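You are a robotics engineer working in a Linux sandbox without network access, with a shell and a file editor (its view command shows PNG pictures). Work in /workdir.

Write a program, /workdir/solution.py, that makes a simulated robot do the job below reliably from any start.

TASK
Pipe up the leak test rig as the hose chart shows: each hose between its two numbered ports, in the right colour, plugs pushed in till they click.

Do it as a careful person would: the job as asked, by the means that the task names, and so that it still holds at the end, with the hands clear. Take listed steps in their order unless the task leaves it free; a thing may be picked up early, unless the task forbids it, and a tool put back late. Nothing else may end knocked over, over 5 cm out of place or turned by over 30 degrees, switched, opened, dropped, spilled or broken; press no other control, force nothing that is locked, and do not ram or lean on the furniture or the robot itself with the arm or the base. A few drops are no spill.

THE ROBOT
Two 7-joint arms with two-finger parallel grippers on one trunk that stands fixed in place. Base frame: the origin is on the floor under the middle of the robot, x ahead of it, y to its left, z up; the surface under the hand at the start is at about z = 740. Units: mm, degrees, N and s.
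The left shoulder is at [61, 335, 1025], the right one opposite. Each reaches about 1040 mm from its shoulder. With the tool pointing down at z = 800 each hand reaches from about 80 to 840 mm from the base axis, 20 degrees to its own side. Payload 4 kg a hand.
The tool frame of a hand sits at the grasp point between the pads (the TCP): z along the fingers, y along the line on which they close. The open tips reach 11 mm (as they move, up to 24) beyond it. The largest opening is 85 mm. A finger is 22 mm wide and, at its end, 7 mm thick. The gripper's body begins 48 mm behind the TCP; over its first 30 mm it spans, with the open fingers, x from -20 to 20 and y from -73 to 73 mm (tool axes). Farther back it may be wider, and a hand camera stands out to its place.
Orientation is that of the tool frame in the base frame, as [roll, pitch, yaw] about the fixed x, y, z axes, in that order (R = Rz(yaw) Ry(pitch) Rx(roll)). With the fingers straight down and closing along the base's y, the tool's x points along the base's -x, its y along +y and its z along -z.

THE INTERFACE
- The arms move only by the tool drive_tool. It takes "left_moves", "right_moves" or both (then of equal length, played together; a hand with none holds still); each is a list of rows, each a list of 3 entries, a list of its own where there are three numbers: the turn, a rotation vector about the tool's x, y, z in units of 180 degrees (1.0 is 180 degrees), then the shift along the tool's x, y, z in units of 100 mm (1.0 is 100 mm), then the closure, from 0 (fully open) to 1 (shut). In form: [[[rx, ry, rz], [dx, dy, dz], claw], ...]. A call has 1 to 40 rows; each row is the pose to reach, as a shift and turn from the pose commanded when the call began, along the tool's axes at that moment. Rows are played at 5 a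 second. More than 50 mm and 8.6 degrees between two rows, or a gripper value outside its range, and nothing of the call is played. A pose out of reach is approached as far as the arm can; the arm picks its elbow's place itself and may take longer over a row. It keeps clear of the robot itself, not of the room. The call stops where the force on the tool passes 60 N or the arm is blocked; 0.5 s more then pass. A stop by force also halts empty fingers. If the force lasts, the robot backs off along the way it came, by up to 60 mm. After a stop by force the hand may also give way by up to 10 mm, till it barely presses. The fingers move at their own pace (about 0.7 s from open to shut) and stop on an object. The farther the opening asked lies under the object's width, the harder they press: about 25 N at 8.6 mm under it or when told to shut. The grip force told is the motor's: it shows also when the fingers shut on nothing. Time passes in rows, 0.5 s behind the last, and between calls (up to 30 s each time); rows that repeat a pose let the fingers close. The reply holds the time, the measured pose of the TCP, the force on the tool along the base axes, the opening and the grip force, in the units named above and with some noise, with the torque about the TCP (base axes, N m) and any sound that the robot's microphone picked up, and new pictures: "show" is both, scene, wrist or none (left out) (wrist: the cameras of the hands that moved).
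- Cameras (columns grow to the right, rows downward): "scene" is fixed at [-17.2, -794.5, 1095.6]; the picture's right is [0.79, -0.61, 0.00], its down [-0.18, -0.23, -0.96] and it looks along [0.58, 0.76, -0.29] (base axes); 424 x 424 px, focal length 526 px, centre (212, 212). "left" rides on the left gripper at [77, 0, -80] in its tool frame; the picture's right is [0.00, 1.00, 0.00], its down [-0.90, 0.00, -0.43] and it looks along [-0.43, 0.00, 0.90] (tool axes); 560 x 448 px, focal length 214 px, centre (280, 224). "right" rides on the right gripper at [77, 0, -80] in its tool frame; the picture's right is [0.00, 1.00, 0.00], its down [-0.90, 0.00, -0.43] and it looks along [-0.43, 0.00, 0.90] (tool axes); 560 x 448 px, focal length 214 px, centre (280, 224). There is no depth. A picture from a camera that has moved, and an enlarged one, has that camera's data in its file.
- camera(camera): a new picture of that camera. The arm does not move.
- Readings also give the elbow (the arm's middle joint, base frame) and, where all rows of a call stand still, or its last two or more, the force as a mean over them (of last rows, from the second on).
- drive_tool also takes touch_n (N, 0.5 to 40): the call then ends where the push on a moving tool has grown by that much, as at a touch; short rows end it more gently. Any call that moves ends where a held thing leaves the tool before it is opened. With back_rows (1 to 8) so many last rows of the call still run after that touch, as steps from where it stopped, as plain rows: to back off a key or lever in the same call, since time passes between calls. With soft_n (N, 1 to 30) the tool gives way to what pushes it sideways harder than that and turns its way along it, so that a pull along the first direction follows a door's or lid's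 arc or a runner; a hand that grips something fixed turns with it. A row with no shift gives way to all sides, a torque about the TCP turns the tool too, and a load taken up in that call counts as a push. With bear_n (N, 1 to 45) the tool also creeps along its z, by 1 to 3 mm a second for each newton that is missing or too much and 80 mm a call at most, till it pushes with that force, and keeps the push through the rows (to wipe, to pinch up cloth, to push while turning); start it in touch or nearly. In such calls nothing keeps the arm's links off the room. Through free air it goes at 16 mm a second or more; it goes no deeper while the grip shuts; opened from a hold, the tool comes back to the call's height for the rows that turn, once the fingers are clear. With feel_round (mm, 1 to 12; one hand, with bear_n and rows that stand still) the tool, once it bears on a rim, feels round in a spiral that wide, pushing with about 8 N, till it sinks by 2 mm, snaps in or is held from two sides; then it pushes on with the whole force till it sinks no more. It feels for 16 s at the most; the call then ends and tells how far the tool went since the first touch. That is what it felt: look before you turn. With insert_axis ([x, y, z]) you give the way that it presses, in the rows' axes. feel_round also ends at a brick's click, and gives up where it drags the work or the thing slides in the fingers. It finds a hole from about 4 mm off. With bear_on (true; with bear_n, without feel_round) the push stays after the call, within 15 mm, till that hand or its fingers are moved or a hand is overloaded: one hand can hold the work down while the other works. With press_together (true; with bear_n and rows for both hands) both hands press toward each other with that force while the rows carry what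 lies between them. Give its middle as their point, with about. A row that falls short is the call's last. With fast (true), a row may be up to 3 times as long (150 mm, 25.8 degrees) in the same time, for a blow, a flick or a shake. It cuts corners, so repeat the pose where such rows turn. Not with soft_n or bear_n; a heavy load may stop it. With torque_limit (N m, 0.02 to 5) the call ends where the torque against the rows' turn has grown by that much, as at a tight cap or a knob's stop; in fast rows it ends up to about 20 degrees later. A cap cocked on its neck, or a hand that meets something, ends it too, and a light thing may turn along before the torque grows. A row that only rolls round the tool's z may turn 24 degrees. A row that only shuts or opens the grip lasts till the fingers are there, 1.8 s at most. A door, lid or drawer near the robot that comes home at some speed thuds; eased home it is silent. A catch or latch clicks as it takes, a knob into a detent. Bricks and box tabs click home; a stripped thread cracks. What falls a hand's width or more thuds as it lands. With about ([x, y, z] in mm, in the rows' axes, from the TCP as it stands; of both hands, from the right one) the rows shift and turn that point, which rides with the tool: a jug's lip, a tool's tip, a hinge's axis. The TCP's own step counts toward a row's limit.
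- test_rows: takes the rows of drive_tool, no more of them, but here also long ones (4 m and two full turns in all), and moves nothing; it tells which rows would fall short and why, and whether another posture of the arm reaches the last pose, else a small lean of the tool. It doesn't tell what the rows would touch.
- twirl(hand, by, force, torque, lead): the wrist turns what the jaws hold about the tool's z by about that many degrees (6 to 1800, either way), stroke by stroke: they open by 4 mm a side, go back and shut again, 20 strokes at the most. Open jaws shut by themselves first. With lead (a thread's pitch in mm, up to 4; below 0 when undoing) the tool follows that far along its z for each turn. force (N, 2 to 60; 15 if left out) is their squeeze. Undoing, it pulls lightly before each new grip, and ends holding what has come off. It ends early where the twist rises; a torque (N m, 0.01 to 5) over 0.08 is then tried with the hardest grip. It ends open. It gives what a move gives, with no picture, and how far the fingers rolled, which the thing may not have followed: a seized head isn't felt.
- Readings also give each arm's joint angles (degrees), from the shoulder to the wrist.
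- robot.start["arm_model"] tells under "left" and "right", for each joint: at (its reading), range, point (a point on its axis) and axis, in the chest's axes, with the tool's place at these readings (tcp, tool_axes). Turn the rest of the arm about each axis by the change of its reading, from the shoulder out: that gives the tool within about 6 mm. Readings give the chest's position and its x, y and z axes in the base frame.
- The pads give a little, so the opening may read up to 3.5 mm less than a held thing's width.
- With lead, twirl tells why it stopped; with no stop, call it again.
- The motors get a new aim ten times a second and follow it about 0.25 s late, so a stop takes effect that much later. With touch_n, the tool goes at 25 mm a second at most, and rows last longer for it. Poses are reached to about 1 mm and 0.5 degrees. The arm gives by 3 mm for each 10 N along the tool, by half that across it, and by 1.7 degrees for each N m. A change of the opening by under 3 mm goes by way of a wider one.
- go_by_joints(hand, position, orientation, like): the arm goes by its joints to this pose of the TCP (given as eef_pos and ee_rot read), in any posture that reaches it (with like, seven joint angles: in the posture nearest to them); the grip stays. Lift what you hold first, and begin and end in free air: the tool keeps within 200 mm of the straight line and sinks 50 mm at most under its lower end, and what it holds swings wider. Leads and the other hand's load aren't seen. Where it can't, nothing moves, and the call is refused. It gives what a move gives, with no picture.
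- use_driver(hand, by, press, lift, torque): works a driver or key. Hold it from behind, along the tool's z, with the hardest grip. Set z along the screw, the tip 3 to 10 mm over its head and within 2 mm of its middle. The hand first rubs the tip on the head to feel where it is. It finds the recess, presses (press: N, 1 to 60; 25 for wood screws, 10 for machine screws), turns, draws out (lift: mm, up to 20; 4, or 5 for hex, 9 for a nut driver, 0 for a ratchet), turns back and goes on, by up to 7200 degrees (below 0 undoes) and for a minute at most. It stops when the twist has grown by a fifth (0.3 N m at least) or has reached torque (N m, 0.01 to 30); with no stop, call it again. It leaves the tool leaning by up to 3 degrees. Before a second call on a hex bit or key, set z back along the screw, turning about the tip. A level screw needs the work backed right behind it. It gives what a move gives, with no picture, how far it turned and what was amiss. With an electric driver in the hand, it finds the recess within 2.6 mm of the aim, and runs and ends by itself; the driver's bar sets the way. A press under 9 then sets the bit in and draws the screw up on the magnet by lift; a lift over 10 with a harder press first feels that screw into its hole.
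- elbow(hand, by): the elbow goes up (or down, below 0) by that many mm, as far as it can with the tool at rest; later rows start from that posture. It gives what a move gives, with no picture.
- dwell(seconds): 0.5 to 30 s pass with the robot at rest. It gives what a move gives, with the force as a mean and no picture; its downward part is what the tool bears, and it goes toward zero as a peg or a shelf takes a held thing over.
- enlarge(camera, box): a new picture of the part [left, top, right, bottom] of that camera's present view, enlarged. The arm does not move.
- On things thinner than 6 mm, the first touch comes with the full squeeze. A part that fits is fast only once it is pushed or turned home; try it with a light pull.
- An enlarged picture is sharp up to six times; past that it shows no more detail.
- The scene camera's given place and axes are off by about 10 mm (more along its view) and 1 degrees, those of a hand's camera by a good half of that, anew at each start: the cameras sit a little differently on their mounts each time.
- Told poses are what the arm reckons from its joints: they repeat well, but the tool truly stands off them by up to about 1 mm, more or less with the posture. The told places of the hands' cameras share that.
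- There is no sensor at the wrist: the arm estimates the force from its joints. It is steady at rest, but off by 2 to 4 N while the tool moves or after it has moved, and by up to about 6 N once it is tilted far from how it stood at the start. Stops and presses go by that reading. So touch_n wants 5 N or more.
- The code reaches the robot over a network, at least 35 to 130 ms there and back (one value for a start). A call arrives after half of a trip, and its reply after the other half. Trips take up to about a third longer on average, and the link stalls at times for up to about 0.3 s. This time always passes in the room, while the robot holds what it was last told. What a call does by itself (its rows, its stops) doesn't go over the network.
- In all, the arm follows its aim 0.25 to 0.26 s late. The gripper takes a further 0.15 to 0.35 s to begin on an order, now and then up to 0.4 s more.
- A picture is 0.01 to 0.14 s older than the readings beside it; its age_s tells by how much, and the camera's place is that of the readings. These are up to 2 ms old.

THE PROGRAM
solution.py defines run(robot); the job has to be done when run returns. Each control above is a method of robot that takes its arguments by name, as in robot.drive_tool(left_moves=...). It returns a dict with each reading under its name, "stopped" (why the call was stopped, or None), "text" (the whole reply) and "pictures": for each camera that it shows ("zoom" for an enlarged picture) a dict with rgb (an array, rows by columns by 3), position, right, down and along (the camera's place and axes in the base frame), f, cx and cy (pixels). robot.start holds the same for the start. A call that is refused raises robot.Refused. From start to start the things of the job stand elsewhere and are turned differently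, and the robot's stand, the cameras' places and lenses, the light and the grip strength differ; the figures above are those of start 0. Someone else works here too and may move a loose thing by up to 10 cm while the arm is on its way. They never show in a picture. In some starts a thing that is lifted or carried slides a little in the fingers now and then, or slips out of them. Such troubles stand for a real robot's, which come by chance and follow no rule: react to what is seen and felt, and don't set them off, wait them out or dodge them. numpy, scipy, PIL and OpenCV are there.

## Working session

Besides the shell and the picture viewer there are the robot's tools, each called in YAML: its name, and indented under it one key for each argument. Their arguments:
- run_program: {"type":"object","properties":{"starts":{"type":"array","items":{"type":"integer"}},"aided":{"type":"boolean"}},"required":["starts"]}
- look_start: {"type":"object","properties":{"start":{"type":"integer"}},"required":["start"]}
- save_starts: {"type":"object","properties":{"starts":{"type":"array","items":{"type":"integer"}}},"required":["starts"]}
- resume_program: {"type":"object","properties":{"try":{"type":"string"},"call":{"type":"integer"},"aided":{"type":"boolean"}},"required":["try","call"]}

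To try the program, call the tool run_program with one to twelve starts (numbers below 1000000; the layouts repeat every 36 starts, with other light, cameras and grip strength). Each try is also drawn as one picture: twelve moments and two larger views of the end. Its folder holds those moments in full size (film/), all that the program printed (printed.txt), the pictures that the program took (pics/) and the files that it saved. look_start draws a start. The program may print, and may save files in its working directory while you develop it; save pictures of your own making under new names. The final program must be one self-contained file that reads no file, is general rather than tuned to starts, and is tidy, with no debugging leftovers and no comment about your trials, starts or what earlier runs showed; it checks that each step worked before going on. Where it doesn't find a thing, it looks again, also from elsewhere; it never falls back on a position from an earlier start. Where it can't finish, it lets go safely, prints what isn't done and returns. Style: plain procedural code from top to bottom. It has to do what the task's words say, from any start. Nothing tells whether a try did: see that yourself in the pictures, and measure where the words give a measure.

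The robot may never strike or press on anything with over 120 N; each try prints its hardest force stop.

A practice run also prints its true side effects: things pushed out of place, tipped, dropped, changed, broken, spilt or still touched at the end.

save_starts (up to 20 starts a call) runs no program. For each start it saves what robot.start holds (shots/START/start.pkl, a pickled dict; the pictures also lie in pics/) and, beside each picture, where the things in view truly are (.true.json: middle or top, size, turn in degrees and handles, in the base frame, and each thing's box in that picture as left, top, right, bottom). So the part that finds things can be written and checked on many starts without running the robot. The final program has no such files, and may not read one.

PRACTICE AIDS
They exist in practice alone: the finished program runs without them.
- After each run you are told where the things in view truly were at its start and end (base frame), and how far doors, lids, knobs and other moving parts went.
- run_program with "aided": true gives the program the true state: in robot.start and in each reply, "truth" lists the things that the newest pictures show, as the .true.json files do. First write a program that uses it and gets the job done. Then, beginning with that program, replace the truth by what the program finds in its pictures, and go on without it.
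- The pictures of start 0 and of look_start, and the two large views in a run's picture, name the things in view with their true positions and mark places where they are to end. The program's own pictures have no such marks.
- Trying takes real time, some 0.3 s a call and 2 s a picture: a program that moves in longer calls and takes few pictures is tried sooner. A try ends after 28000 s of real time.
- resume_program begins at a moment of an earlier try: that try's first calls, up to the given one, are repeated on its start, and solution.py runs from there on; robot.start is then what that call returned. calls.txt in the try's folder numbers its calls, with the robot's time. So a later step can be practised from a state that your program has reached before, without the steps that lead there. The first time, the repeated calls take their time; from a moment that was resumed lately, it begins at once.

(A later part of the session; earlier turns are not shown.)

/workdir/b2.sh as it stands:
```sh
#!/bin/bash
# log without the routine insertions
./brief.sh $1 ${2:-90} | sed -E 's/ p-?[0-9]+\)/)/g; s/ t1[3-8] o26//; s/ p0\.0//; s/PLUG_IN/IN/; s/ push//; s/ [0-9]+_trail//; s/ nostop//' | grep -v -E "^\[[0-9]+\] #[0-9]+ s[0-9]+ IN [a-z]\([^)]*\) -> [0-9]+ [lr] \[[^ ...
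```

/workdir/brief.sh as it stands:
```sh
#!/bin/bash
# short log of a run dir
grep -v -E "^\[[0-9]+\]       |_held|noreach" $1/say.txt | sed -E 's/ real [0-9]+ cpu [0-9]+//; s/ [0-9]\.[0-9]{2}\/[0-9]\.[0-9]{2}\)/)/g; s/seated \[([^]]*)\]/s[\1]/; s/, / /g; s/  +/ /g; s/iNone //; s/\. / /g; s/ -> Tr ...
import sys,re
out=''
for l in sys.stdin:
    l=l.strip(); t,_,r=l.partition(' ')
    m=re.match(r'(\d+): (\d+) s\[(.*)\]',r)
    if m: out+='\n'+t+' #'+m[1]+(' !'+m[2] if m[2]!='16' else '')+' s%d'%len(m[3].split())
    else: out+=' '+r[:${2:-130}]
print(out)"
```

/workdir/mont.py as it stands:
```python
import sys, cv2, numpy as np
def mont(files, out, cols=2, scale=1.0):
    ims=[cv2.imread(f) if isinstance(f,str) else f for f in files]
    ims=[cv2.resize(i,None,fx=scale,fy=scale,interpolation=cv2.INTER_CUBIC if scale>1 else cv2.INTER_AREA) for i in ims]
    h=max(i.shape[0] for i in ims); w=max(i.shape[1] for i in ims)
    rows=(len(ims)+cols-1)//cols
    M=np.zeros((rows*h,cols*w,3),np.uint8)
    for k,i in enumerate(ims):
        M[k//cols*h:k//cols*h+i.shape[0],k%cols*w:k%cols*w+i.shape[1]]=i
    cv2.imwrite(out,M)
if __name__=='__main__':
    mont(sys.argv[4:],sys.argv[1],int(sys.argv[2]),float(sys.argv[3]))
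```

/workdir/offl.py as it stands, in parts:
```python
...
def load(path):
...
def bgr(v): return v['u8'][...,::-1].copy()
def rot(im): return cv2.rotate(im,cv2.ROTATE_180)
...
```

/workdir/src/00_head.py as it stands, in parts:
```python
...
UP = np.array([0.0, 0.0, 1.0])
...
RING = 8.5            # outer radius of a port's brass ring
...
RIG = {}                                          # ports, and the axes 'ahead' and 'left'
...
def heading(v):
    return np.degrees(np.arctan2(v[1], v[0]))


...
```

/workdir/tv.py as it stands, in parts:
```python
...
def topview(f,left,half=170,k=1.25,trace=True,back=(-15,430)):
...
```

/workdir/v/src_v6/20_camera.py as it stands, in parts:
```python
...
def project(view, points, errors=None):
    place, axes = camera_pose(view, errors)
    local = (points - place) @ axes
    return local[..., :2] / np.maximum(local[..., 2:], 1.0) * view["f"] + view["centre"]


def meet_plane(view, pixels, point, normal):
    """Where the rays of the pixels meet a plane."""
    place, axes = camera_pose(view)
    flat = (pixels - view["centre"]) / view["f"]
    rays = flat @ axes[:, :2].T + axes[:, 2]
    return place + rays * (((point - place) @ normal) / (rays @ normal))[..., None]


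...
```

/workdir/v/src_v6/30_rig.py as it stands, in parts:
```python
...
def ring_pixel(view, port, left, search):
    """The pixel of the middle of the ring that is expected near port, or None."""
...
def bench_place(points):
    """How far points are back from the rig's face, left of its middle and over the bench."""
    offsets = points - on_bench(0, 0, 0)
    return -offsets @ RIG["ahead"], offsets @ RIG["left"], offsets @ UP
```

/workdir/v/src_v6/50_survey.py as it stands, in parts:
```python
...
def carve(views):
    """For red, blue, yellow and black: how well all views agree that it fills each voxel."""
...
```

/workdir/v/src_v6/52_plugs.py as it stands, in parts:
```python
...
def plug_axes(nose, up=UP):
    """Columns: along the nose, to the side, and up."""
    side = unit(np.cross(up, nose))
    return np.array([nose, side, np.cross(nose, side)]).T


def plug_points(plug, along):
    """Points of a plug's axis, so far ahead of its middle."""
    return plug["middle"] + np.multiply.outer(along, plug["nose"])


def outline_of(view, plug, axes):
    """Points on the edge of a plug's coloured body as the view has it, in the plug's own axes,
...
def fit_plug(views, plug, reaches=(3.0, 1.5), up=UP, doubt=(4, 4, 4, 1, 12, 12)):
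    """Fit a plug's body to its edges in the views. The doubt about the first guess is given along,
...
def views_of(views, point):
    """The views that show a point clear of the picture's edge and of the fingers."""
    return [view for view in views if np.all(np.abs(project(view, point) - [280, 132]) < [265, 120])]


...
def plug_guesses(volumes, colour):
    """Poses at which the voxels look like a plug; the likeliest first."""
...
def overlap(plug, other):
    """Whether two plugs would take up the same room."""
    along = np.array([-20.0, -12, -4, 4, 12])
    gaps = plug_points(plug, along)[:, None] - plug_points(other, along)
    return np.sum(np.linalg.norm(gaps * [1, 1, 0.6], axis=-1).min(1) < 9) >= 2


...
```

View /workdir/v/m.png

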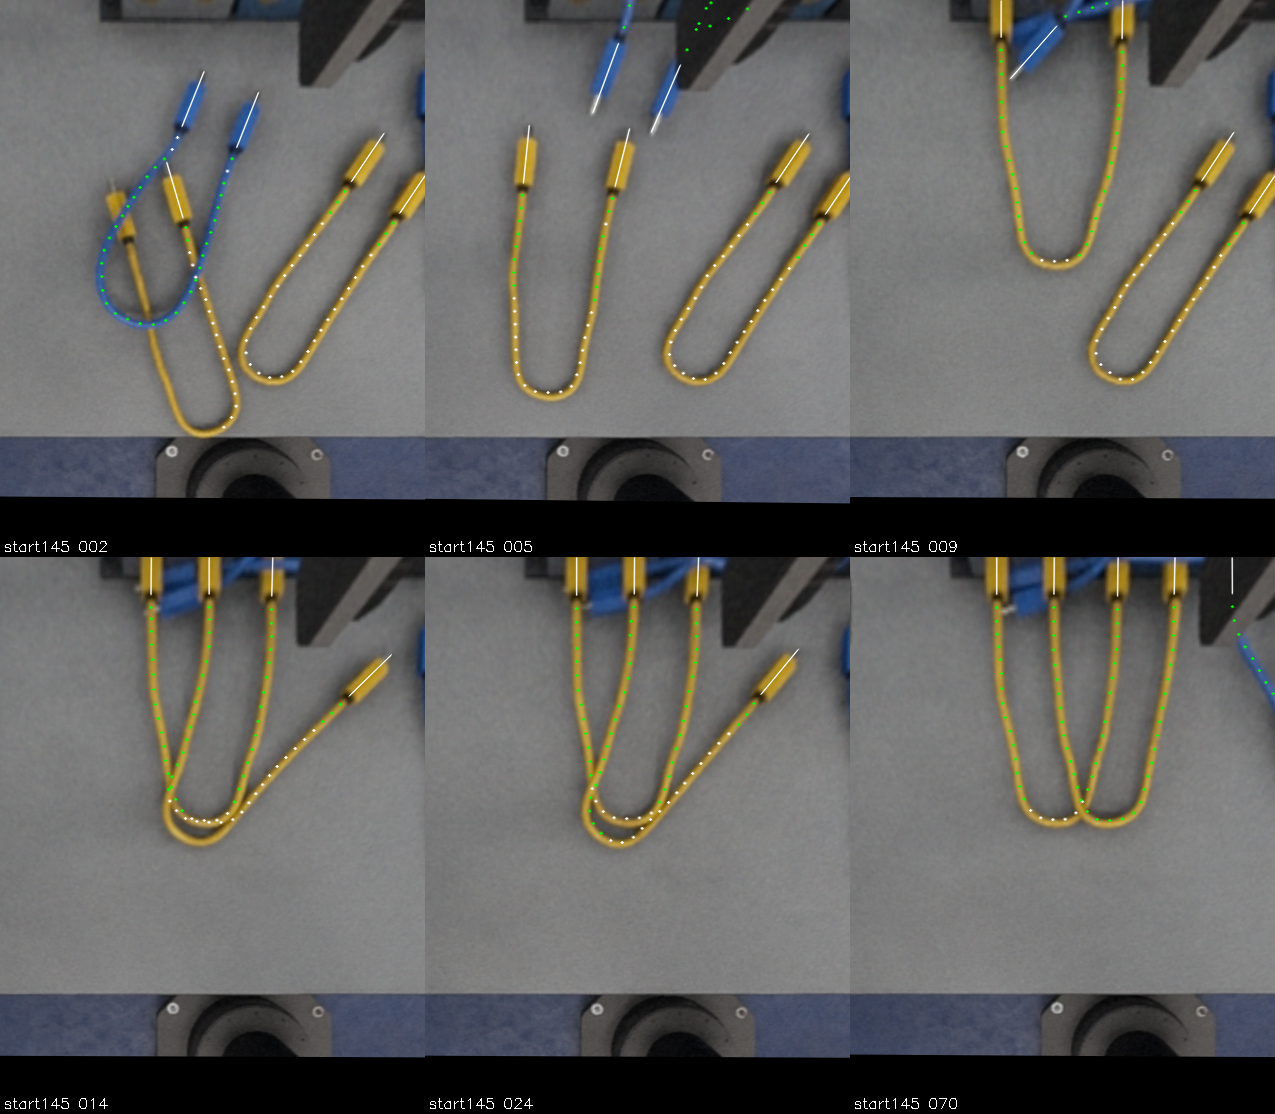

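```bash
cd /workdir; cat offl.py; for r in 021 024 025 028; do for d in runs/${r}_*; do n=$(grep -c "_scene plugs 1[0-5]" $d/say.txt); [ "$n" != 0 ] && echo $d $n $(grep "_scene plugs 1[0-5]" $d/say.txt | awk '{print substr($2,1,3)":"$4}' | head -14 | tr '\n' ' '); done; done; du -sh runs; df -h . | tail -1
```

```text
import pickle,glob,time,json,sys,numpy as np
np.set_printoptions(linewidth=200,suppress=True,precision=2)
from mont import mont
for _f in sorted(glob.glob('/workdir/src/*.py')): exec(compile(open(_f).read(),_f,'exec'))
def load(path):
    d=pickle.load(open(path,'rb'))
    if 'MOUNT' in d: d['ERRORS']={h:np.r_[np.zeros(7),m] for h,m in d['MOUNT'].items()}
    ERRORS.update(d['ERRORS']); RIG.update(d['RIG'])
    for v in d['views']:
        v.setdefault('lines',np.zeros((7,6)))
        v['u8']=cv2.imdecode(v['png'],1); v['rgb']=v['u8'].astype('f4')
        if v['f']<300: v['grey']=bench_grey(v)
        v['rgb']=(v['rgb']/v['grey']).astype('f4')
    return d
def bgr(v): return v['u8'][...,::-1].copy()
def rot(im): return cv2.rotate(im,cv2.ROTATE_180)
S8=(2,4,8,14,19,21,24,26,29,32)
def crop_fit(v,p,half=30,size=200,up=UP,reach=1.5):
    c=project(v,p['middle']); place,cam=camera_pose(v); sc=v['f']/((p['middle']-place)@cam[:,2]); k=size/(2*half*sc)
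    M=np.array([[-k,0,size/2+k*c[0]],[0,-k,size/2+k*c[1]]])
    im=cv2.warpAffine(bgr(v),M,(size,size),flags=cv2.INTER_CUBIC)
    ax=plug_axes(p['nose'],up); pts,_=outline_of(v,p,ax)
    for q in project(v,p['middle']+pts@ax.T): cv2.circle(im,tuple(((M@[*q,1])*16).astype(int)),16,(255,255,255),-1,cv2.LINE_AA,4)
    for q in edge_sightings(v,p,ax,reach)[3]: cv2.circle(im,tuple(((M@[*q,1])*16).astype(int)),16,(0,255,0),-1,cv2.LINE_AA,4)
    return im
def draw_scene(plugs,hoses,V=None,k=1.6):
    W,H=int(1040*k),int(440*k)
    if V is None: im=np.zeros((H,W,3),'u1')
    else: im=cv2.resize(rot((np.stack([V[c][...,:8].max(2) for c in ('blue','yellow','red')],-1)*130).astype('u1')),(W,H))
    c0=grid_corner()
    def px(p): return (int(16*k*(1039-(p[1]-c0[1]))),int(16*k*(439-(p[0]-c0[0]))))
    for h in hoses:
        for a,b in zip(h['points'],h['points'][1:]):
            col=cv2.applyColorMap(np.uint8([[np.clip((a[2]-740)*4+70,0,255)]]),cv2.COLORMAP_JET)[0,0].tolist()
            cv2.line(im,px(a),px(b),col,1,cv2.LINE_AA,4)
        q=px(h['points'][len(h['points'])//2]); cv2.putText(im,f"{h['margin']:.0f}",(q[0]//16-20,q[1]//16+18),0,0.5,(255,255,255),1)
    for p in plugs:
        ax=plug_axes(p['nose']); pts=p['middle']+np.array([[-16,-7,0],[16,-7,0],[30,0,0],[16,7,0],[-16,7,0]])@ax.T
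        cv2.polylines(im,[np.array([px(q) for q in pts])],True,(255,255,255),1,cv2.LINE_AA,4)
    return im
def held_view(f,size=420):
    d=load(f); v=d['views'][0]; place,axes=v['tool']
    out=[]
    p=dict(d['after'],middle=place+axes@d['after']['middle'],nose=axes@d['after']['nose'])
    return d,v,p,crop_fit(v,p,32,size,np.cross(p['nose'],axes[:,1]),0.8)
runs/021_start1 3 001:15 002:15 003:15
runs/021_start12 3 002:15 003:15 004:15
runs/021_start15 7 027:15 028:15 029:15 032:15 034:15 035:15 036:15
runs/021_start3 69 022:14 023:14 024:14 026:14 027:14 028:14 030:14 031:14 032:14 034:14 035:14 036:14 038:14 039:14
runs/024_start18 7 003:15 004:15 007:15 008:15 009:15 052:15 053:15
runs/024_start23 1 027:15
runs/024_start25 3 001:15 002:15 003:15
runs/024_start28 3 016:15 017:15 018:15
runs/024_start30 3 012:15 013:14 014:15
runs/025_start117 1 003:15
runs/025_start121 3 020:15 021:15 022:15
runs/025_start126 6 005:15 006:15 007:15 012:15 013:15 014:15
runs/025_start136 1 016:15
runs/028_start145 60 002:15 003:15 004:15 009:15 010:15 011:15 014:14 015:14 016:14 024:14 025:14 026:14 034:14 035:14
runs/028_start156 6 011:15 012:15 013:15 016:15 017:15 018:15
16G	runs
/dev/vda        252G   17G   65G  21% /
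```

```bash
cd /workdir; cat > t19.py <<'EOF'
"""missed plugs: candidates below the threshold"""
from offl import *
from tv import topview
CASES='021:1:1 021:12:2 021:15:27 021:15:34 024:18:3 024:18:7 024:18:52 024:23:27 024:25:1 024:28:16 024:30:12 024:30:13 025:117:3 025:121:20 025:126:5 025:126:12 025:136:16 028:145:2 028:145:3 028:145:4 028:156:11 028:156:16'.split()
def path(c):
    r,s,n=c.split(':'); return f'runs/{r}_start{s}/{int(n):03d}_scene.pkl'
if __name__=='__main__':
  ims=[]
  for c in CASES:
    d=load(path(c)); V=carve(d['views']); sc=d['scene']
    for h in sc['hoses']:
        if len(h['plugs'])==1:
            col=h['colour']; own=[p for p in sc['plugs'] if p['colour']==col]
            g=plug_guesses(V,col); g=[q for q in g if not any(overlap(q,o) for o in own)]
            out=[]
            for _ in range(3):
                if g:
                    f=fit_plug(views_of(d['views'],g[0]['middle']),g[0]); out.append(f); g=[q for q in g[1:] if not overlap(q,g[0])]
            print(c,col,np.round(bench_place(h['plugs'][0]['middle'])),[(np.round(bench_place(f['middle'])).tolist(),round(heading(f['nose'])),round(float(f['score']),2),round(float(f['support']),2)) for f in out])
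            ims.append(topview(path(c),bench_place(h['points'])[1].mean(),110,0.9,back=(-15,400)))
  mont(ims,'v/m.png',8,1.0)
EOF
python3 t19.py
```

```text
021:1:1 yellow [145. 308.  10.] [([195.0, 345.0, 4.0], -170, 0.91, 0.33), ([258.0, 259.0, 5.0], -14, 0.85, 0.23), ([321.0, 272.0, 6.0], -59, 0.83, 0.29)]
021:12:2 yellow [136. 144.  10.] [([135.0, 207.0, 11.0], -178, 0.96, 0.57), ([152.0, 204.0, 13.0], -36, 0.88, 0.26)]
021:15:27 red [207. -61.   9.] [([207.0, -102.0, 13.0], 77, 1.02, 0.22), ([191.0, -107.0, 7.0], 40, 0.94, 0.26), ([196.0, -139.0, 11.0], -63, 0.84, 0.25)]
021:15:34 red [ 111. -151.    9.] [([383.0, -310.0, 3.0], 21, 0.96, 0.32), ([123.0, -230.0, 12.0], -14, 0.96, 0.47), ([384.0, -360.0, 2.0], -16, 0.91, 0.37)]
024:18:3 blue [248. 382.  24.] [([244.0, 394.0, 8.0], -5, 1.07, 0.48), ([256.0, 386.0, 20.0], -108, 0.86, 0.28), ([398.0, 385.0, 4.0], 152, 0.8, 0.18)]
024:18:7 blue [249. 382.  24.] [([244.0, 390.0, 9.0], 2, 1.02, 0.52), ([288.0, 394.0, 0.0], -169, 0.9, 0.37), ([246.0, 391.0, 17.0], -4, 0.88, 0.24)]
024:18:52 red [232. -22.   7.] [([401.0, -31.0, 6.0], 50, 0.94, 0.31), ([233.0, -92.0, 8.0], -11, 0.89, 0.57), ([331.0, -423.0, 5.0], 1, 0.86, 0.17)]
024:23:27 red [  17. -109.   29.] [([139.0, -259.0, 9.0], -69, 1.01, 0.54), ([411.0, -51.0, 3.0], -106, 0.89, 0.31), ([148.0, -224.0, 5.0], 114, 0.83, 0.38)]
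024:25:1 yellow [189. 356.   9.] [([332.0, 278.0, 3.0], 62, 0.98, 0.24), ([326.0, 242.0, 5.0], -30, 0.95, 0.31), ([239.0, 528.0, 23.0], 15, 0.88, 0.24)]
024:28:16 red [ 73. -82.  13.] [([185.0, -463.0, 4.0], 8, 1.08, 0.27), ([72.0, -95.0, 7.0], 0, 1.02, 0.48), ([39.0, -406.0, 9.0], 27, 0.99, 0.87)]
024:30:12 blue [187.  33.  24.] [([182.0, 38.0, 11.0], 50, 0.85, 0.19), ([388.0, 256.0, 14.0], 21, 0.84, 0.28), ([309.0, 129.0, 3.0], -58, 0.82, 0.32)]
025:117:3 yellow [ 99. 337.   6.] [([105.0, 355.0, 10.0], 22, 1.05, 0.49), ([107.0, 341.0, 25.0], 14, 0.9, 0.31), ([256.0, 518.0, 59.0], 82, 0.87, 0.08)]
025:121:20 blue [217. 190.   9.] [([205.0, 148.0, 8.0], 83, 0.92, 0.2), ([189.0, 150.0, 4.0], 45, 0.81, 0.25)]
025:126:5 blue [235. 435.  10.] [([234.0, 435.0, 10.0], -5, 0.9, 0.73), ([281.0, 384.0, 2.0], 171, 0.87, 0.34)]
025:126:12 blue [232. 229.   9.] [([249.0, 341.0, 11.0], 13, 0.91, 0.55), ([403.0, 243.0, 6.0], -70, 0.88, 0.17)]
025:136:16 red [  74. -104.    8.] [([187.0, -466.0, -2.0], -15, 1.11, 0.19), ([39.0, -406.0, 9.0], 27, 1.11, 0.86), ([75.0, -87.0, 11.0], 10, 1.06, 0.46)]
028:145:2 yellow [145. 309.   9.] [([197.0, 345.0, 9.0], -169, 0.89, 0.34), ([286.0, 250.0, 3.0], -129, 0.85, 0.29), ([244.0, 516.0, 51.0], 95, 0.84, 0.21)]
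028:145:3 yellow [145. 309.   9.] [([198.0, 344.0, 6.0], -171, 0.89, 0.25), ([284.0, 250.0, 4.0], -125, 0.84, 0.34), ([251.0, 277.0, 1.0], 55, 0.8, 0.16)]
028:145:4 yellow [145. 309.   9.] [([240.0, 527.0, 32.0], 111, 0.91, 0.14), ([261.0, 260.0, 6.0], -7, 0.87, 0.26), ([228.0, 530.0, 18.0], 132, 0.86, 0.2)]
028:156:11 yellow [145. 155.  19.] [([237.0, 530.0, 14.0], -8, 0.99, 0.37), ([242.0, 526.0, 27.0], 29, 0.91, 0.17), ([244.0, 529.0, 35.0], 95, 0.91, 0.14)]
028:156:16 yellow [ 17. 331.  30.] [([18.0, 242.0, 30.0], -1, 0.94, 0.48), ([253.0, 526.0, 27.0], 79, 0.93, 0.03), ([12.0, 232.0, 35.0], 49, 0.91, 0.36)]
```

View /workdir/v/m.png

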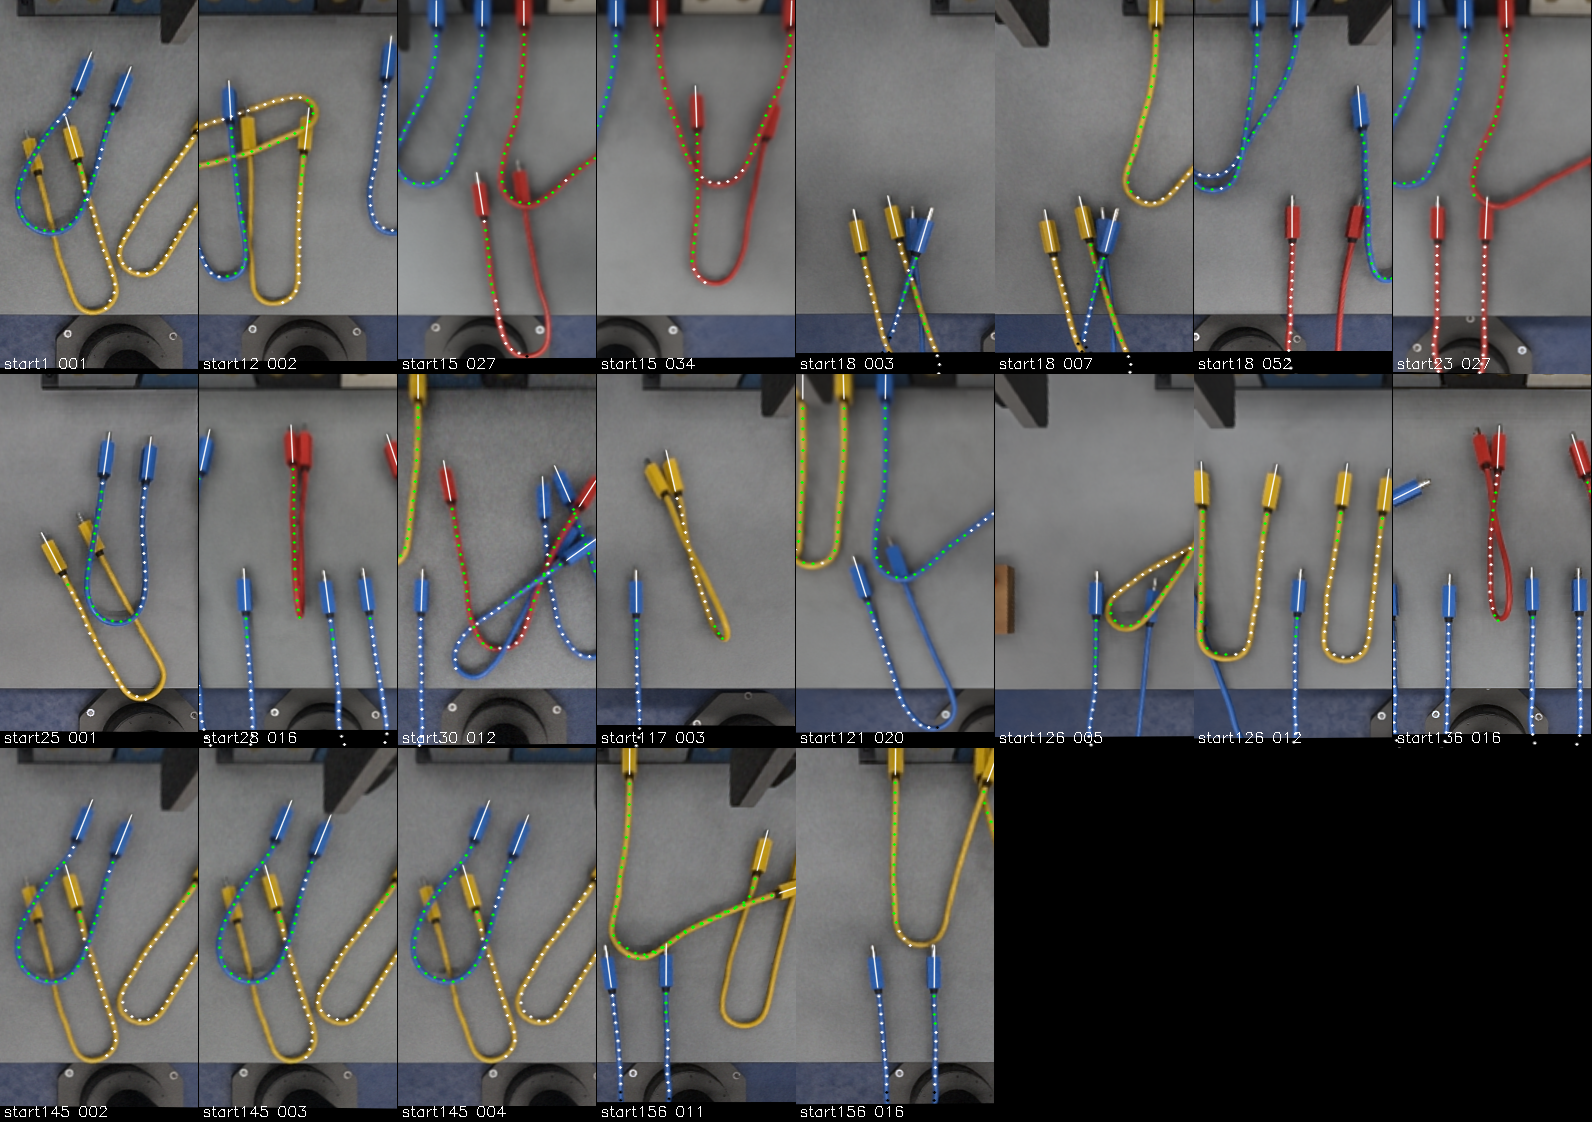

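```bash
cd /workdir; for s in 156 146 149 158 159 147 154 160; do echo "== $s"; ./b2.sh runs/028_start$s 190 | tail -n +2 | head -32; done
```

```text
== 156
[62] #002 s0 PARK y(108,380,9 y57) y(131,399,9 y49) l [238 254 16.] i36 y118 t30 o20 r3.2 p2.2 w5.2 to [410 378 33.] trail True
[117] #004 s0 PARK y(233,368,9 y9) y(240,440,7 y15) l [414 365 1.] i33 y100 t30 o20 r4.3 p1.8 w5.2 to [409 428 33.] trail True
[162] #006 s0 PARK b(85,242,8 y-57) b(109,224,9 y-51) l [201 381 5.] i33 y27 t30 o20 r3.2 p1.4 w5.2 to [415 318 36.] trail True
[256] #010 s1 IN y(90,201,9 y-46) -> 3 -> plug_in False LAY_OPEN y(90,201,9 y-46) l [122 234 7.] i4 y-46 t0 o20 r9.8 w5.2 to [124 230 33.] heard ['heard: thud']
[290] #011 !15 s1
[307] #012 !15 s1
[327] #013 !15 s1 LAY_OUT y(146,156,20 y-72) [] -> lay_out False IN y(107,184,10 y-14) -> 3 l [110 185 10.] y-14 r4.7 w14.0 S -2.0 F2
[365] #015 s2 IN y(40,218,11 y-21) -> 2 -> plug_in False LAY_OUT y(75,121,9 y-41) y(40,218,11 y-21) [289.0 1.0] l [108 151 8.] i4 y-39 t0 o20 r8.7 p0.5 w5.2 to [159 196 32.]
[412] #016 !15 s1
[427] #017 !15 s1
[448] #018 !15 s1 UNPLUG y#1(out0.8) l [ 20 331 30.] y-1 r18.4 w14.0 heard ['heard: pop']
[483] #019 s1 IN y(52,82,9 y12) -> 1 l [51 82 9.] y9 t21 o20 r0.6 p9.3 w14.0 S -3.3 F-22 short {'left': ([30.0 332.0 51.0] [12.2 -0.3 2.0] 1.7 [-0.4 -0.9 0.0])} []
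[523] #021 s2 PARK b(239,345,9 y-3) b(264,249,10 y-28) l [414 353 -10.] i31 y47 t30 o20 r5.2 p1.1 w4.4 to [414 403 34.] trail True
[567] #023 s2 IN y(87,347,9 y38) -> 2 -> plug_in False LAY_OUT y(44,274,9 y29) y(87,347,9 y38) [289.0 5.0] l [103 244 4.] i8 y26 t0 o20 r6.8 p2.8 w5.7 to [179 226 36.]
[693] #028 s4 PARK r(136,-44,8 y-6) r(132,2,8 y-5) r [314 -1 5.] i34 y-94 t30 o20 r6.4 p0.8 w5.2 to [415 -37 37.] trail True
[830] #034 s6 IN b(242,447,9 y10) -> 6 l [245 446 8.] y15 t24 o26 r4.2 p3.2 w15.1 S -2.8 F-22 short {'left': ([36.0 110.0 50.0] [12.6 1.0 1.8] 1.6 [-1.5 -0.3 -1.5])} []
[1262] #054 s16
== 146
[58] #002 s0
[73] #003 s0
[132] #006 s1
[148] #007 s1 IN y(92,205,9 y-49) -> 3 l [ 94 208 9.] y-29 t17 o30 r15.7 p1.8 w13.9 x 15.5 F-2 push x 16.0 F-2 push x 16.0 F-1 push x 5.4 F-0 push x 15.6 F-3 push x 15.1 F-2 push x 15.6 F-2
[257] #017 s2
[272] #018 s2 PARK b(85,160,9 y13) b(75,115,8 y13) l [259 139 7.] i34 y100 t30 o20 r3.5 p1.0 w4.8 to [416 373 34.] trail True
[400] #024 s4
[417] #025 s4
[435] #026 s4 PARK b(83,-65,10 y32) b(91,-52,12 y21) l [ 239 -150 16.] i31 y-26 t30 o20 r1.9 p5.6 w5.3 to [410 113 33.] trail True
[483] #028 s4 PARK b(235,134,9 y-6) b(255,32,11 y-28) l [416 133 -3.] i33 y77 t30 o20 r4.9 p1.0 w4.8 to [415 113 34.] trail True
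[614] #034 s6 PARK r(128,-276,9 y-48) r(100,-250,10 y-51) r [ 240 -133 6.] i32 y-120 t30 o20 r3.8 p1.3 w5.3 to [ 414 -182 35.] trail True
[660] #036 s6 PARK r(48,-116,9 y-14) r(58,-157,9 y-12) r [231 -96 7.] i35 y-96 t30 o20 r3.6 p1.1 w5.3 to [415 -82 35.] trail True
[1126] #058 s16
== 149
[70] #002 s0 PARK b(146,260,9 y-29) b(168,220,8 y-29) l [316 327 4.] i34 y61 t30 o20 r5.4 p0.7 w5.2 to [415 293 37.] trail True
[113] #004 s0 PARK y(64,163,9 y-24) y(78,117,9 y-22) l [241 207 2.] i34 y74 t30 o20 r6.1 p0.7 w4.8 to [415 178 39.] trail True
[155] #006 s0 IN y(33,395,8 y-28) -> 1 l [ 36 397 8.] y-8 t20 o30 r6.6 p2.6 w14.0 S -0.2 F0
[323] #014 s4 PARK r(53,19,8 y2) r(54,65,8 y1) l [224 14 9.] i32 y105 t30 o20 r3.7 p1.9 w5.2 to [415 373 34.] trail True
[453] #020 s6 IN b(233,294,11 y-6) -> 6 -> plug_in False LAY_OUT b(237,249,9 y-6) b(233,294,11 y-6) [111.0 1.0] l [282 254 7.] i4 y-6 t0 o20 r9.6 p8.4 w5.2 to [159 176 33.]
[496] #021 s6 IN b(109,185,10 y13) -> 6 l [119 183 9.] y17 t23 o20 r3.5 p5.7 -> False 0.0 CARRY FAILED 0.0 []
[525] #022 s6 IN b(108,192,9 y14) -> 6 -> plug_in False LAY_OUT b(104,87,9 y-9) b(108,192,9 y14) [111.0 3.0] l [162 178 10.] i6 y14 t0 o20 r4.9 p9.1 w4.8 to [169 76 32.]
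[915] #039 s14 IN r(239,389,9 y-10) -> 13 l [246 390 9.] y-10 t19 o26 r15.9 p0.7 w14.0 x 14.4 F-3 push x 15.0 F-3 push x 15.7 F-3 push x 6.0 F-1 push x 15.2 F-1 push x 15.5 F-2 push x 15.7 F-3
[994] #047 s14 IN r(89,-199,9 y6) -> 13 r [ 88 -199 9.] y6 t11 o20 r2.8 p4.6 w14.8 S -0.5 F-3
[1078] #051 s16
== 158
[62] #002 s0 PARK b(123,268,9 y13) b(118,231,10 y17) l [296 205 5.] i34 y99 t30 o20 r4.0 p0.9 w4.9 to [415 259 36.] trail True UNWIND left [87.0 -26.0 67.0 128.0 26.0 65.0 144.0] -> [-66.0 51.0 -118.0 126.0 44.0 86.0 111.0] True []
[117] #004 s0 PARK b(234,230,10 y0) b(229,271,10 y-3) r [407 273 2.] i37 y47 t30 o20 r4.6 p2.6 w4.9 to [411 319 33.] trail True
[167] #006 s0
[184] #007 s0 IN y(110,144,10 y-47) -> 1 -> plug_in False LAY_OUT y(98,163,9 y-20) y(110,144,10 y-47) [331.0 4.0] l [176 213 19.] i14 y-52 t0 o20 r3.4 p4.1 w5.1 to [209 266 32.]
[397] #016 s4 PARK r(115,-70,9 y-3) r(112,-24,9 y-3) r [296 -40 6.] i33 y-83 t30 o20 r3.4 p1.1 w4.9 to [416 -36 35.] trail True
[522] #022 s6 IN b(240,357,9 y10) -> 6 l [243 356 8.] y34 t21 o30 r16.5 p5.0 w14.0 S -1.4 F-2
[703] #030 s10 IN r(105,-261,9 y27) -> 11 -> plug_in False LAY_OUT r(119,-244,11 y57) r(105,-261,9 y27) [-109.0 1.0] r [ 176 -328 17.] i15 y57 t0 o20 r4.2 p2.8 w4.9 to [ 214 -114 32.]
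[745] #031 s10 PARK r(111,-118,9 y-1) r(114,-194,12 y-13) r [ 293 -141 4.] i34 y-89 t30 o20 r8.1 p0.7 w5.1 to [ 415 -146 38.] trail True
[790] #033 s10 IN r(96,-359,9 y-93) -> 11 r [ 96 -360 9.] y-93 t15 o20 r2.7 p3.0 w14.3 S -0.2 F-4
[1040] #045 s16
== 159
[58] #002 s0 PARK b(132,261,9 y31) b(105,215,9 y29) l [278 150 4.] i33 y111 t30 o20 r7.6 p1.0 w4.7 to [415 178 37.] trail True
[276] #012 s4 PARK r(138,-67,10 y35) r(143,-48,9 y23) -> park False LAY_OUT r(138,-67,10 y35) r(143,-48,9 y23) [] r [175 -93 12.] i4 y35 t0 o20 r5.4 p0.5 w4.7 to [159 -24 32.]
[315] #013 s4 PARK r(113,-28,11 y-11) r(136,-101,10 y-22) r [297 -11 8.] i34 y-109 t30 o20 r3.4 p1.4 w5.2 to [ 415 -117 34.] trail True
[362] #015 s4 PARK b(25,-105,9 y-42) b(138,-169,10 y-77) -> park False LAY_OUT b(25,-105,9 y-42) b(138,-169,10 y-77) [] r [ 58 -75 7.] i4 y-46 t0 o20 r8.9 p2.6 w4.7 to [159 -24 33.]
[406] #016 s4 PARK b(103,-99,8 y-5) b(112,-18,9 y7) r [287 -74 10.] i34 y-85 t30 o20 r3.7 p3.9 w4.7 to [409 -32 33.] trail True
[711] #030 s10 PARK r(234,-79,9 y7) r(258,-205,12 y-30) r [ 417 -109 -14.] i34 y-95 t30 o20 r3.4 p0.9 w4.7 to [ 415 -117 34.] trail True
[1012] #044 s16
== 147
[55] #002 s0 PARK b(63,223,9 y-0) b(64,268,11 y-0) l [246 245 2.] i34 y86 t30 o20 r6.0 p0.7 w5.2 to [415 414 39.] trail True
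[272] #012 s4 PARK r(69,-18,10 y51) r(50,-47,10 y14) r [ 213 -109 8.] i38 y-105 t30 o14 r2.9 p5.7 w5.2 to [411 -21 33.] trail True
[319] #014 s4 PARK r(237,-54,9 y1) r(244,32,9 y15) r [415 -43 -12.] i32 y-63 t30 o20 r3.8 p1.6 w5.2 to [414 -21 34.] trail True
[844] #038 s15 IN r(109,-301,10 y-49) -> 16 -> plug_in False LAY_OPEN r(109,-301,10 y-49) r [ 201 -193 15.] i23 y-57 t20 o20 r1.8 p8.6 w5.2 heard ['heard: pop'] to [ 261 -320 35.]
[880] #039 s14 IN r(119,-204,12 y19) -> 13 -> plug_in False LAY_OUT r(119,-204,12 y19) r(130,-250,16 y22) [-198.0 2.0] r [ 191 -274 11.] i8 y22 t0 o20 r7.0 p13.2 w4.8 to [ 179 -294 32.]
[922] #040 s14 IN r(111,-293,9 y4) -> 13 r [ 122 -294 8.] y8 t20 o20 r1.1 p9.3 w14.0 S -0.4 F3
[1008] #044 s16
== 154
[58] #002 s0
[74] #003 s0
[90] #004 s0 PARK b(102,119,8 y-8) b(99,214,8 y15) l [279 162 4.] i33 y91 t30 o20 r6.7 p1.3 w4.9 to [415 433 37.] trail True
[140] #006 s0 PARK b(103,249,9 y10) b(99,214,8 y15) l [280 197 2.] i34 y100 t30 o20 r7.8 p0.7 w5.3 to [415 213 39.] trail True
[272] #012 s2 IN y(164,115,8 y-2) -> 2 -> plug_in False LAY_OUT y(164,115,8 y-2) y(162,96,9 y10) [289.0 1.0] l [215 116 8.] i5 y-2 t20 o20 r4.2 p2.3 w5.3 to [162 155 35.]
[401] #017 s4 PARK r(78,-71,8 y-12) r(67,-26,9 y-12) l [250 -7 4.] i34 y74 t30 o20 r5.1 p0.7 w5.3 to [415 -17 38.] trail True
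[979] #043 s16
== 160
[58] #002 s0 PARK y(79,363,7 y0) y(79,333,8 y7) l [261 350 6.] i32 y68 t30 o20 r3.5 p1.6 w4.8 to [409 388 35.] trail True
[105] #004 s0 PARK b(111,231,9 y-40) b(119,214,9 y-26) l [270 317 1.] i34 y63 t30 o20 r6.4 p0.7 w5.3 to [415 278 40.] trail True
[325] #014 s4 PARK r(99,-99,8 y3) r(94,-144,8 y2) r [198 -4 4.] i34 y-6 t30 o20 r6.6 p1.6 w5.3 to [417 149 37.] trail True
[759] #034 s13 IN r(141,-249,11 y-42) -> 15 r [ 149 -241 12.] y-20 t17 o30 r2.2 p8.3 -> False 0.0 CARRY FAILED 0.0 []
[786] #035 s13 IN r(130,-251,10 y-40) -> 15 -> plug_in False LAY_OPEN r(130,-251,10 y-40) r [ 149 -209 14.] i5 y-109 t0 o20 r3.5 p0.2 w4.8 to [ 179 -280 32.] heard ['heard: thud']
[949] #042 s16
```

```bash
cd /workdir; cat t8.py; grep -n -A19 "PLUG_IN y(92,205" runs/028_start146/say.txt | cut -c1-200; grep -n -A32 "PLUG_IN r(239,389" runs/028_start149/say.txt | cut -c1-200
```

```text
from offl import *
ims=[]
for f in sys.argv[2:]:
    r,s,n=f.split(':')
    d,v,p,im=held_view(f'runs/{int(r):03d}_start{s}/{int(n):03d}_held.pkl',400)
    cv2.putText(im,f,(3,390),0,0.5,(255,255,255),1); ims.append(im)
    print(f,d['after']['middle'],d['after']['nose'],d['ERRORS'][v['hand']])
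mont(ims,'v/m.png',int(sys.argv[1]),1.0)
38:[148] PLUG_IN y(92,205,9 y-49 p2 1.29/0.74) -> 3
39-[156]    noreach left yaw -49 left hand would fall short: row 4, 5, 6, 7 (row 4: joint 7 at its end (1 is at the shoulder); short by 45.0 mm and 0.0 degrees; another posture of the
40-[164]   grip left [ 94. 208.   9.] iNone yaw -29 tilt 17 open 30 room 15.7 price 1.8 -> True 13.9
41-[169]   008_held shift [0.5 2.  1.5] turn [19.8  2.8] sup 0.88 w 13.9
42-[172]   push x 15.5 F-2 
43-[173]   009_held shift [-0.1 -0.2 -0.1] turn [0.1 0.1] sup 0.93 w 13.9
44-[176]   push x 16.0 F-2 
45-[177]   010_held shift [ 0.   0.1 -0. ] turn [-0.1  0.1] sup 0.93 w 13.9
46-[181]   push x 16.0 F-1 
47-[182]   011_held shift [ 0.3 -0.2  0.3] turn [-0.1  0.1] sup 0.93 w 13.9
48-[186]   push x 5.4 F-0 
49-[187]   012_held shift [-0.1  0.1 -0.2] turn [0.  0.6] sup 0.90 w 13.9
50-[190]   push x 15.6 F-3 
51-[191]   013_held shift [ 0.3 -0.   0.3] turn [0.1 0.9] sup 0.88 w 13.9
52-[194]   push x 15.1 F-2 
53-[196]   014_held shift [-0.2  0.3 -0.3] turn [-0.2 -0.3] sup 0.83 w 13.9
54-[199]   push x 15.6 F-2 
55-[217] 015_scene plugs 16 seated [1] real 491 cpu 46
56-[217]       y#1(out1.4 1.43/0.92) y(69,227,10 y-38 p4 1.32/0.77) m38
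57-[217] PLUG_IN y(69,227,10 y-38 p4 1.32/0.77) -> 3
139:[915] PLUG_IN r(239,389,9 y-10 p4 1.31/0.82) -> 13
140-[930]   grip left [246. 390.   9.] iNone yaw -10 tilt 19 open 26 room 15.9 price 0.7 -> True 14.0
141-[946]   040_held shift [0.  0.6 0. ] turn [0.8 0.9] sup 0.93 w 14.0
142-[949]   push x 14.4 F-3 
143-[950]   041_held shift [-0.2 -0.2 -0.3] turn [0.2 0.3] sup 0.83 w 14.0
144-[953]   push x 15.0 F-3 
145-[954]   042_held shift [ 0.2 -0.1  0.2] turn [0.  0.1] sup 0.90 w 14.0
146-[957]   push x 15.7 F-3 
147-[958]   043_held shift [-0.   0.1 -0.1] turn [-0.1 -0.1] sup 0.93 w 14.0
148-[962]   push x 6.0 F-1 
149-[964]   044_held shift [-0.1  0.  -0.2] turn [-0.5  0.1] sup 0.88 w 14.0
150-[967]   push x 15.2 F-1 
151-[968]   045_held shift [-0.  -0.2 -0.1] turn [0.3 0.3] sup 0.88 w 14.0
152-[972]   push x 15.5 F-2 
153-[973]   046_held shift [-0.   0.2 -0. ] turn [-0.1 -0.1] sup 0.90 w 14.0
154-[976]   push x 15.7 F-3 
155-[994] 047_scene plugs 16 seated [1, 2, 3, 4, 5, 6, 7, 8, 9, 10, 11, 12, 14, 15] real 1798 cpu 136
156-[994]       r(98,-312,9 y-26 p2 1.23/0.93) r(89,-199,9 y6 p-4 1.33/0.70) m70
157-[994] PLUG_IN r(89,-199,9 y6 p-4 1.33/0.70) -> 13
158-[1007]   grip right [  88. -199.    9.] iNone yaw 6 tilt 11 open 20 room 2.8 price 4.6 -> True 14.8
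159-[1019]   048_held shift [ 0. -0.  0.] turn [1.8 0.8] sup 0.81 w 14.8
160-[1023]   push S -0.5 F-3 
161-[1038] 049_scene plugs 16 seated [1, 2, 3, 4, 5, 6, 7, 8, 9, 10, 11, 12, 13, 14, 15] real 1865 cpu 141
162-[1038]       r#13(out1.1 1.26/0.77) r(113,-341,9 y-59 p2 1.45/0.85) m23
163-[1038] PLUG_IN r(113,-341,9 y-59 p2 1.45/0.85) -> 16
164-[1053]   grip right [ 115. -339.    9.] iNone yaw -59 tilt 17 open 26 room 19.8 price 0.0 -> True 14.0
165-[1058]   050_held shift [ 0.1 -0.5  0.1] turn [0.5 1.2] sup 0.86 w 14.0
166-[1062]   push S 1.1 F-0 
167-[1078] 051_scene plugs 16 seated [1, 2, 3, 4, 5, 6, 7, 8, 9, 10, 11, 12, 13, 14, 15, 16] real 1921 cpu 146
168-[1078]       r#13(out0.9 1.35/0.68) r#16(out1.4 1.27/0.78) m21
```

```bash
cd /workdir; cat > t20.py <<'EOF'
"""held view with port: run:start:n:port"""
from offl import *
ims=[]
for f in sys.argv[2:]:
    r,s,n,k=f.split(':')
    d=load(f'runs/{int(r):03d}_start{s}/{int(n):03d}_held.pkl'); v=d['views'][0]; place,axes=v['tool']
    p=dict(d['after'],middle=place+axes@d['after']['middle'],nose=axes@d['after']['nose'])
    im=bgr(v); port=RIG['ports'][int(k)-1]
    ax=plug_axes(p['nose'],np.cross(p['nose'],axes[:,1])); pts,_=outline_of(v,p,ax)
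    def dot(q,c): cv2.circle(im,tuple((np.array(q)*16).astype(int)),24,c,-1,cv2.LINE_AA,4)
    for q in project(v,p['middle']+pts@ax.T): dot(q,(255,255,255))
    for a in np.radians(np.arange(0,360,20)): dot(project(v,port+RING*(np.cos(a)*RIG['left']+np.sin(a)*UP)),(0,255,0))
    dot(project(v,plug_points(p,30)),(255,0,255))
    px=ring_pixel(v,port,RIG['left'],4)
    if px is not None: dot(px,(0,0,255))
    im=rot(im).copy(); cv2.putText(im,f,(3,440),0,0.5,(255,255,255),1); ims.append(im)
    print(f,d['after']['middle'],d['after']['nose'],'ring',None if px is None else meet_plane(v,px,port,RIG['ahead'])-port,'port',port)
mont(ims,'v/m.png',int(sys.argv[1]),1.0)
EOF
python3 t20.py 3 28:146:8:3 28:146:11:3 28:146:16:3 28:149:40:13 28:149:43:13 28:149:48:13; grep -h CAL runs/028_start146/say.txt runs/028_start149/say.txt; grep -A4 "PLUG_IN y(69,227" runs/028_start146/say.txt | cut -c1-150
```

```text
28:146:8:3 [-4.18  0.65 19.89] [-0.98  0.    0.21] ring [-0.    0.3   0.03] port [742.46 294.23 770.54]
28:146:11:3 [-4.46  0.39 19.74] [-0.98  0.    0.21] ring [-0.    0.08  0.09] port [742.46 294.23 770.54]
28:146:16:3 [-1.75  0.93 22.06] [-0.96  0.02  0.29] ring [-0.    0.25 -0.01] port [742.46 294.23 770.54]
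28:149:40:13 [-6.8   0.6  22.09] [-0.97  0.01  0.24] ring [-0.    0.39 -0.29] port [693.29 -95.42 770.48]
28:149:43:13 [-6.7   0.31 22.17] [-0.97  0.02  0.24] ring [ 0.   -0.07 -0.56] port [693.29 -95.42 770.48]
28:149:48:13 [ 0.92 -0.01 25.01] [-0.97  0.03  0.24] ring [ 0.   -0.21  0.21] port [693.29 -95.42 770.48]
[24] CAL 16 [742.7  52.1 770.5] [-0.01, -0.03, -0.04, -0.09, -0.11, -0.05, 0.0, 5.24, -0.85, 3.35, 0.24, -0.26, 0.23] [0.08, 0.0, -0.02, 0.01, 0.02, -0.02, 0.0, -4.71, -5.39, 6.23, -0.13, 0.25, -0.18]
[39] CAL 16 [692.8 102.8 770.5] [-0.03, 0.06, 0.11, -0.07, -0.01, -0.03, -0.0, -0.17, 1.5, -1.46, 0.55, 0.49, 0.29] [0.13, -0.01, 0.02, -0.03, -0.03, -0.02, -0.01, 5.67, 5.14, 8.3, 0.31, 0.14, 0.62]
[217] PLUG_IN y(69,227,10 y-38 p4 1.32/0.77) -> 3
[234]   grip left [ 72. 229.  10.] iNone yaw -38 tilt 19 open 26 room 19.9 price 0.0 -> True 14.4
[238]   016_held shift [-0.9  0.9 -1.2] turn [ 1.  -1.9] sup 0.71 w 14.4
[242]   push S 2.1 F-0 
[257] 017_scene plugs 16 seated [1, 3] real 572 cpu 53
```

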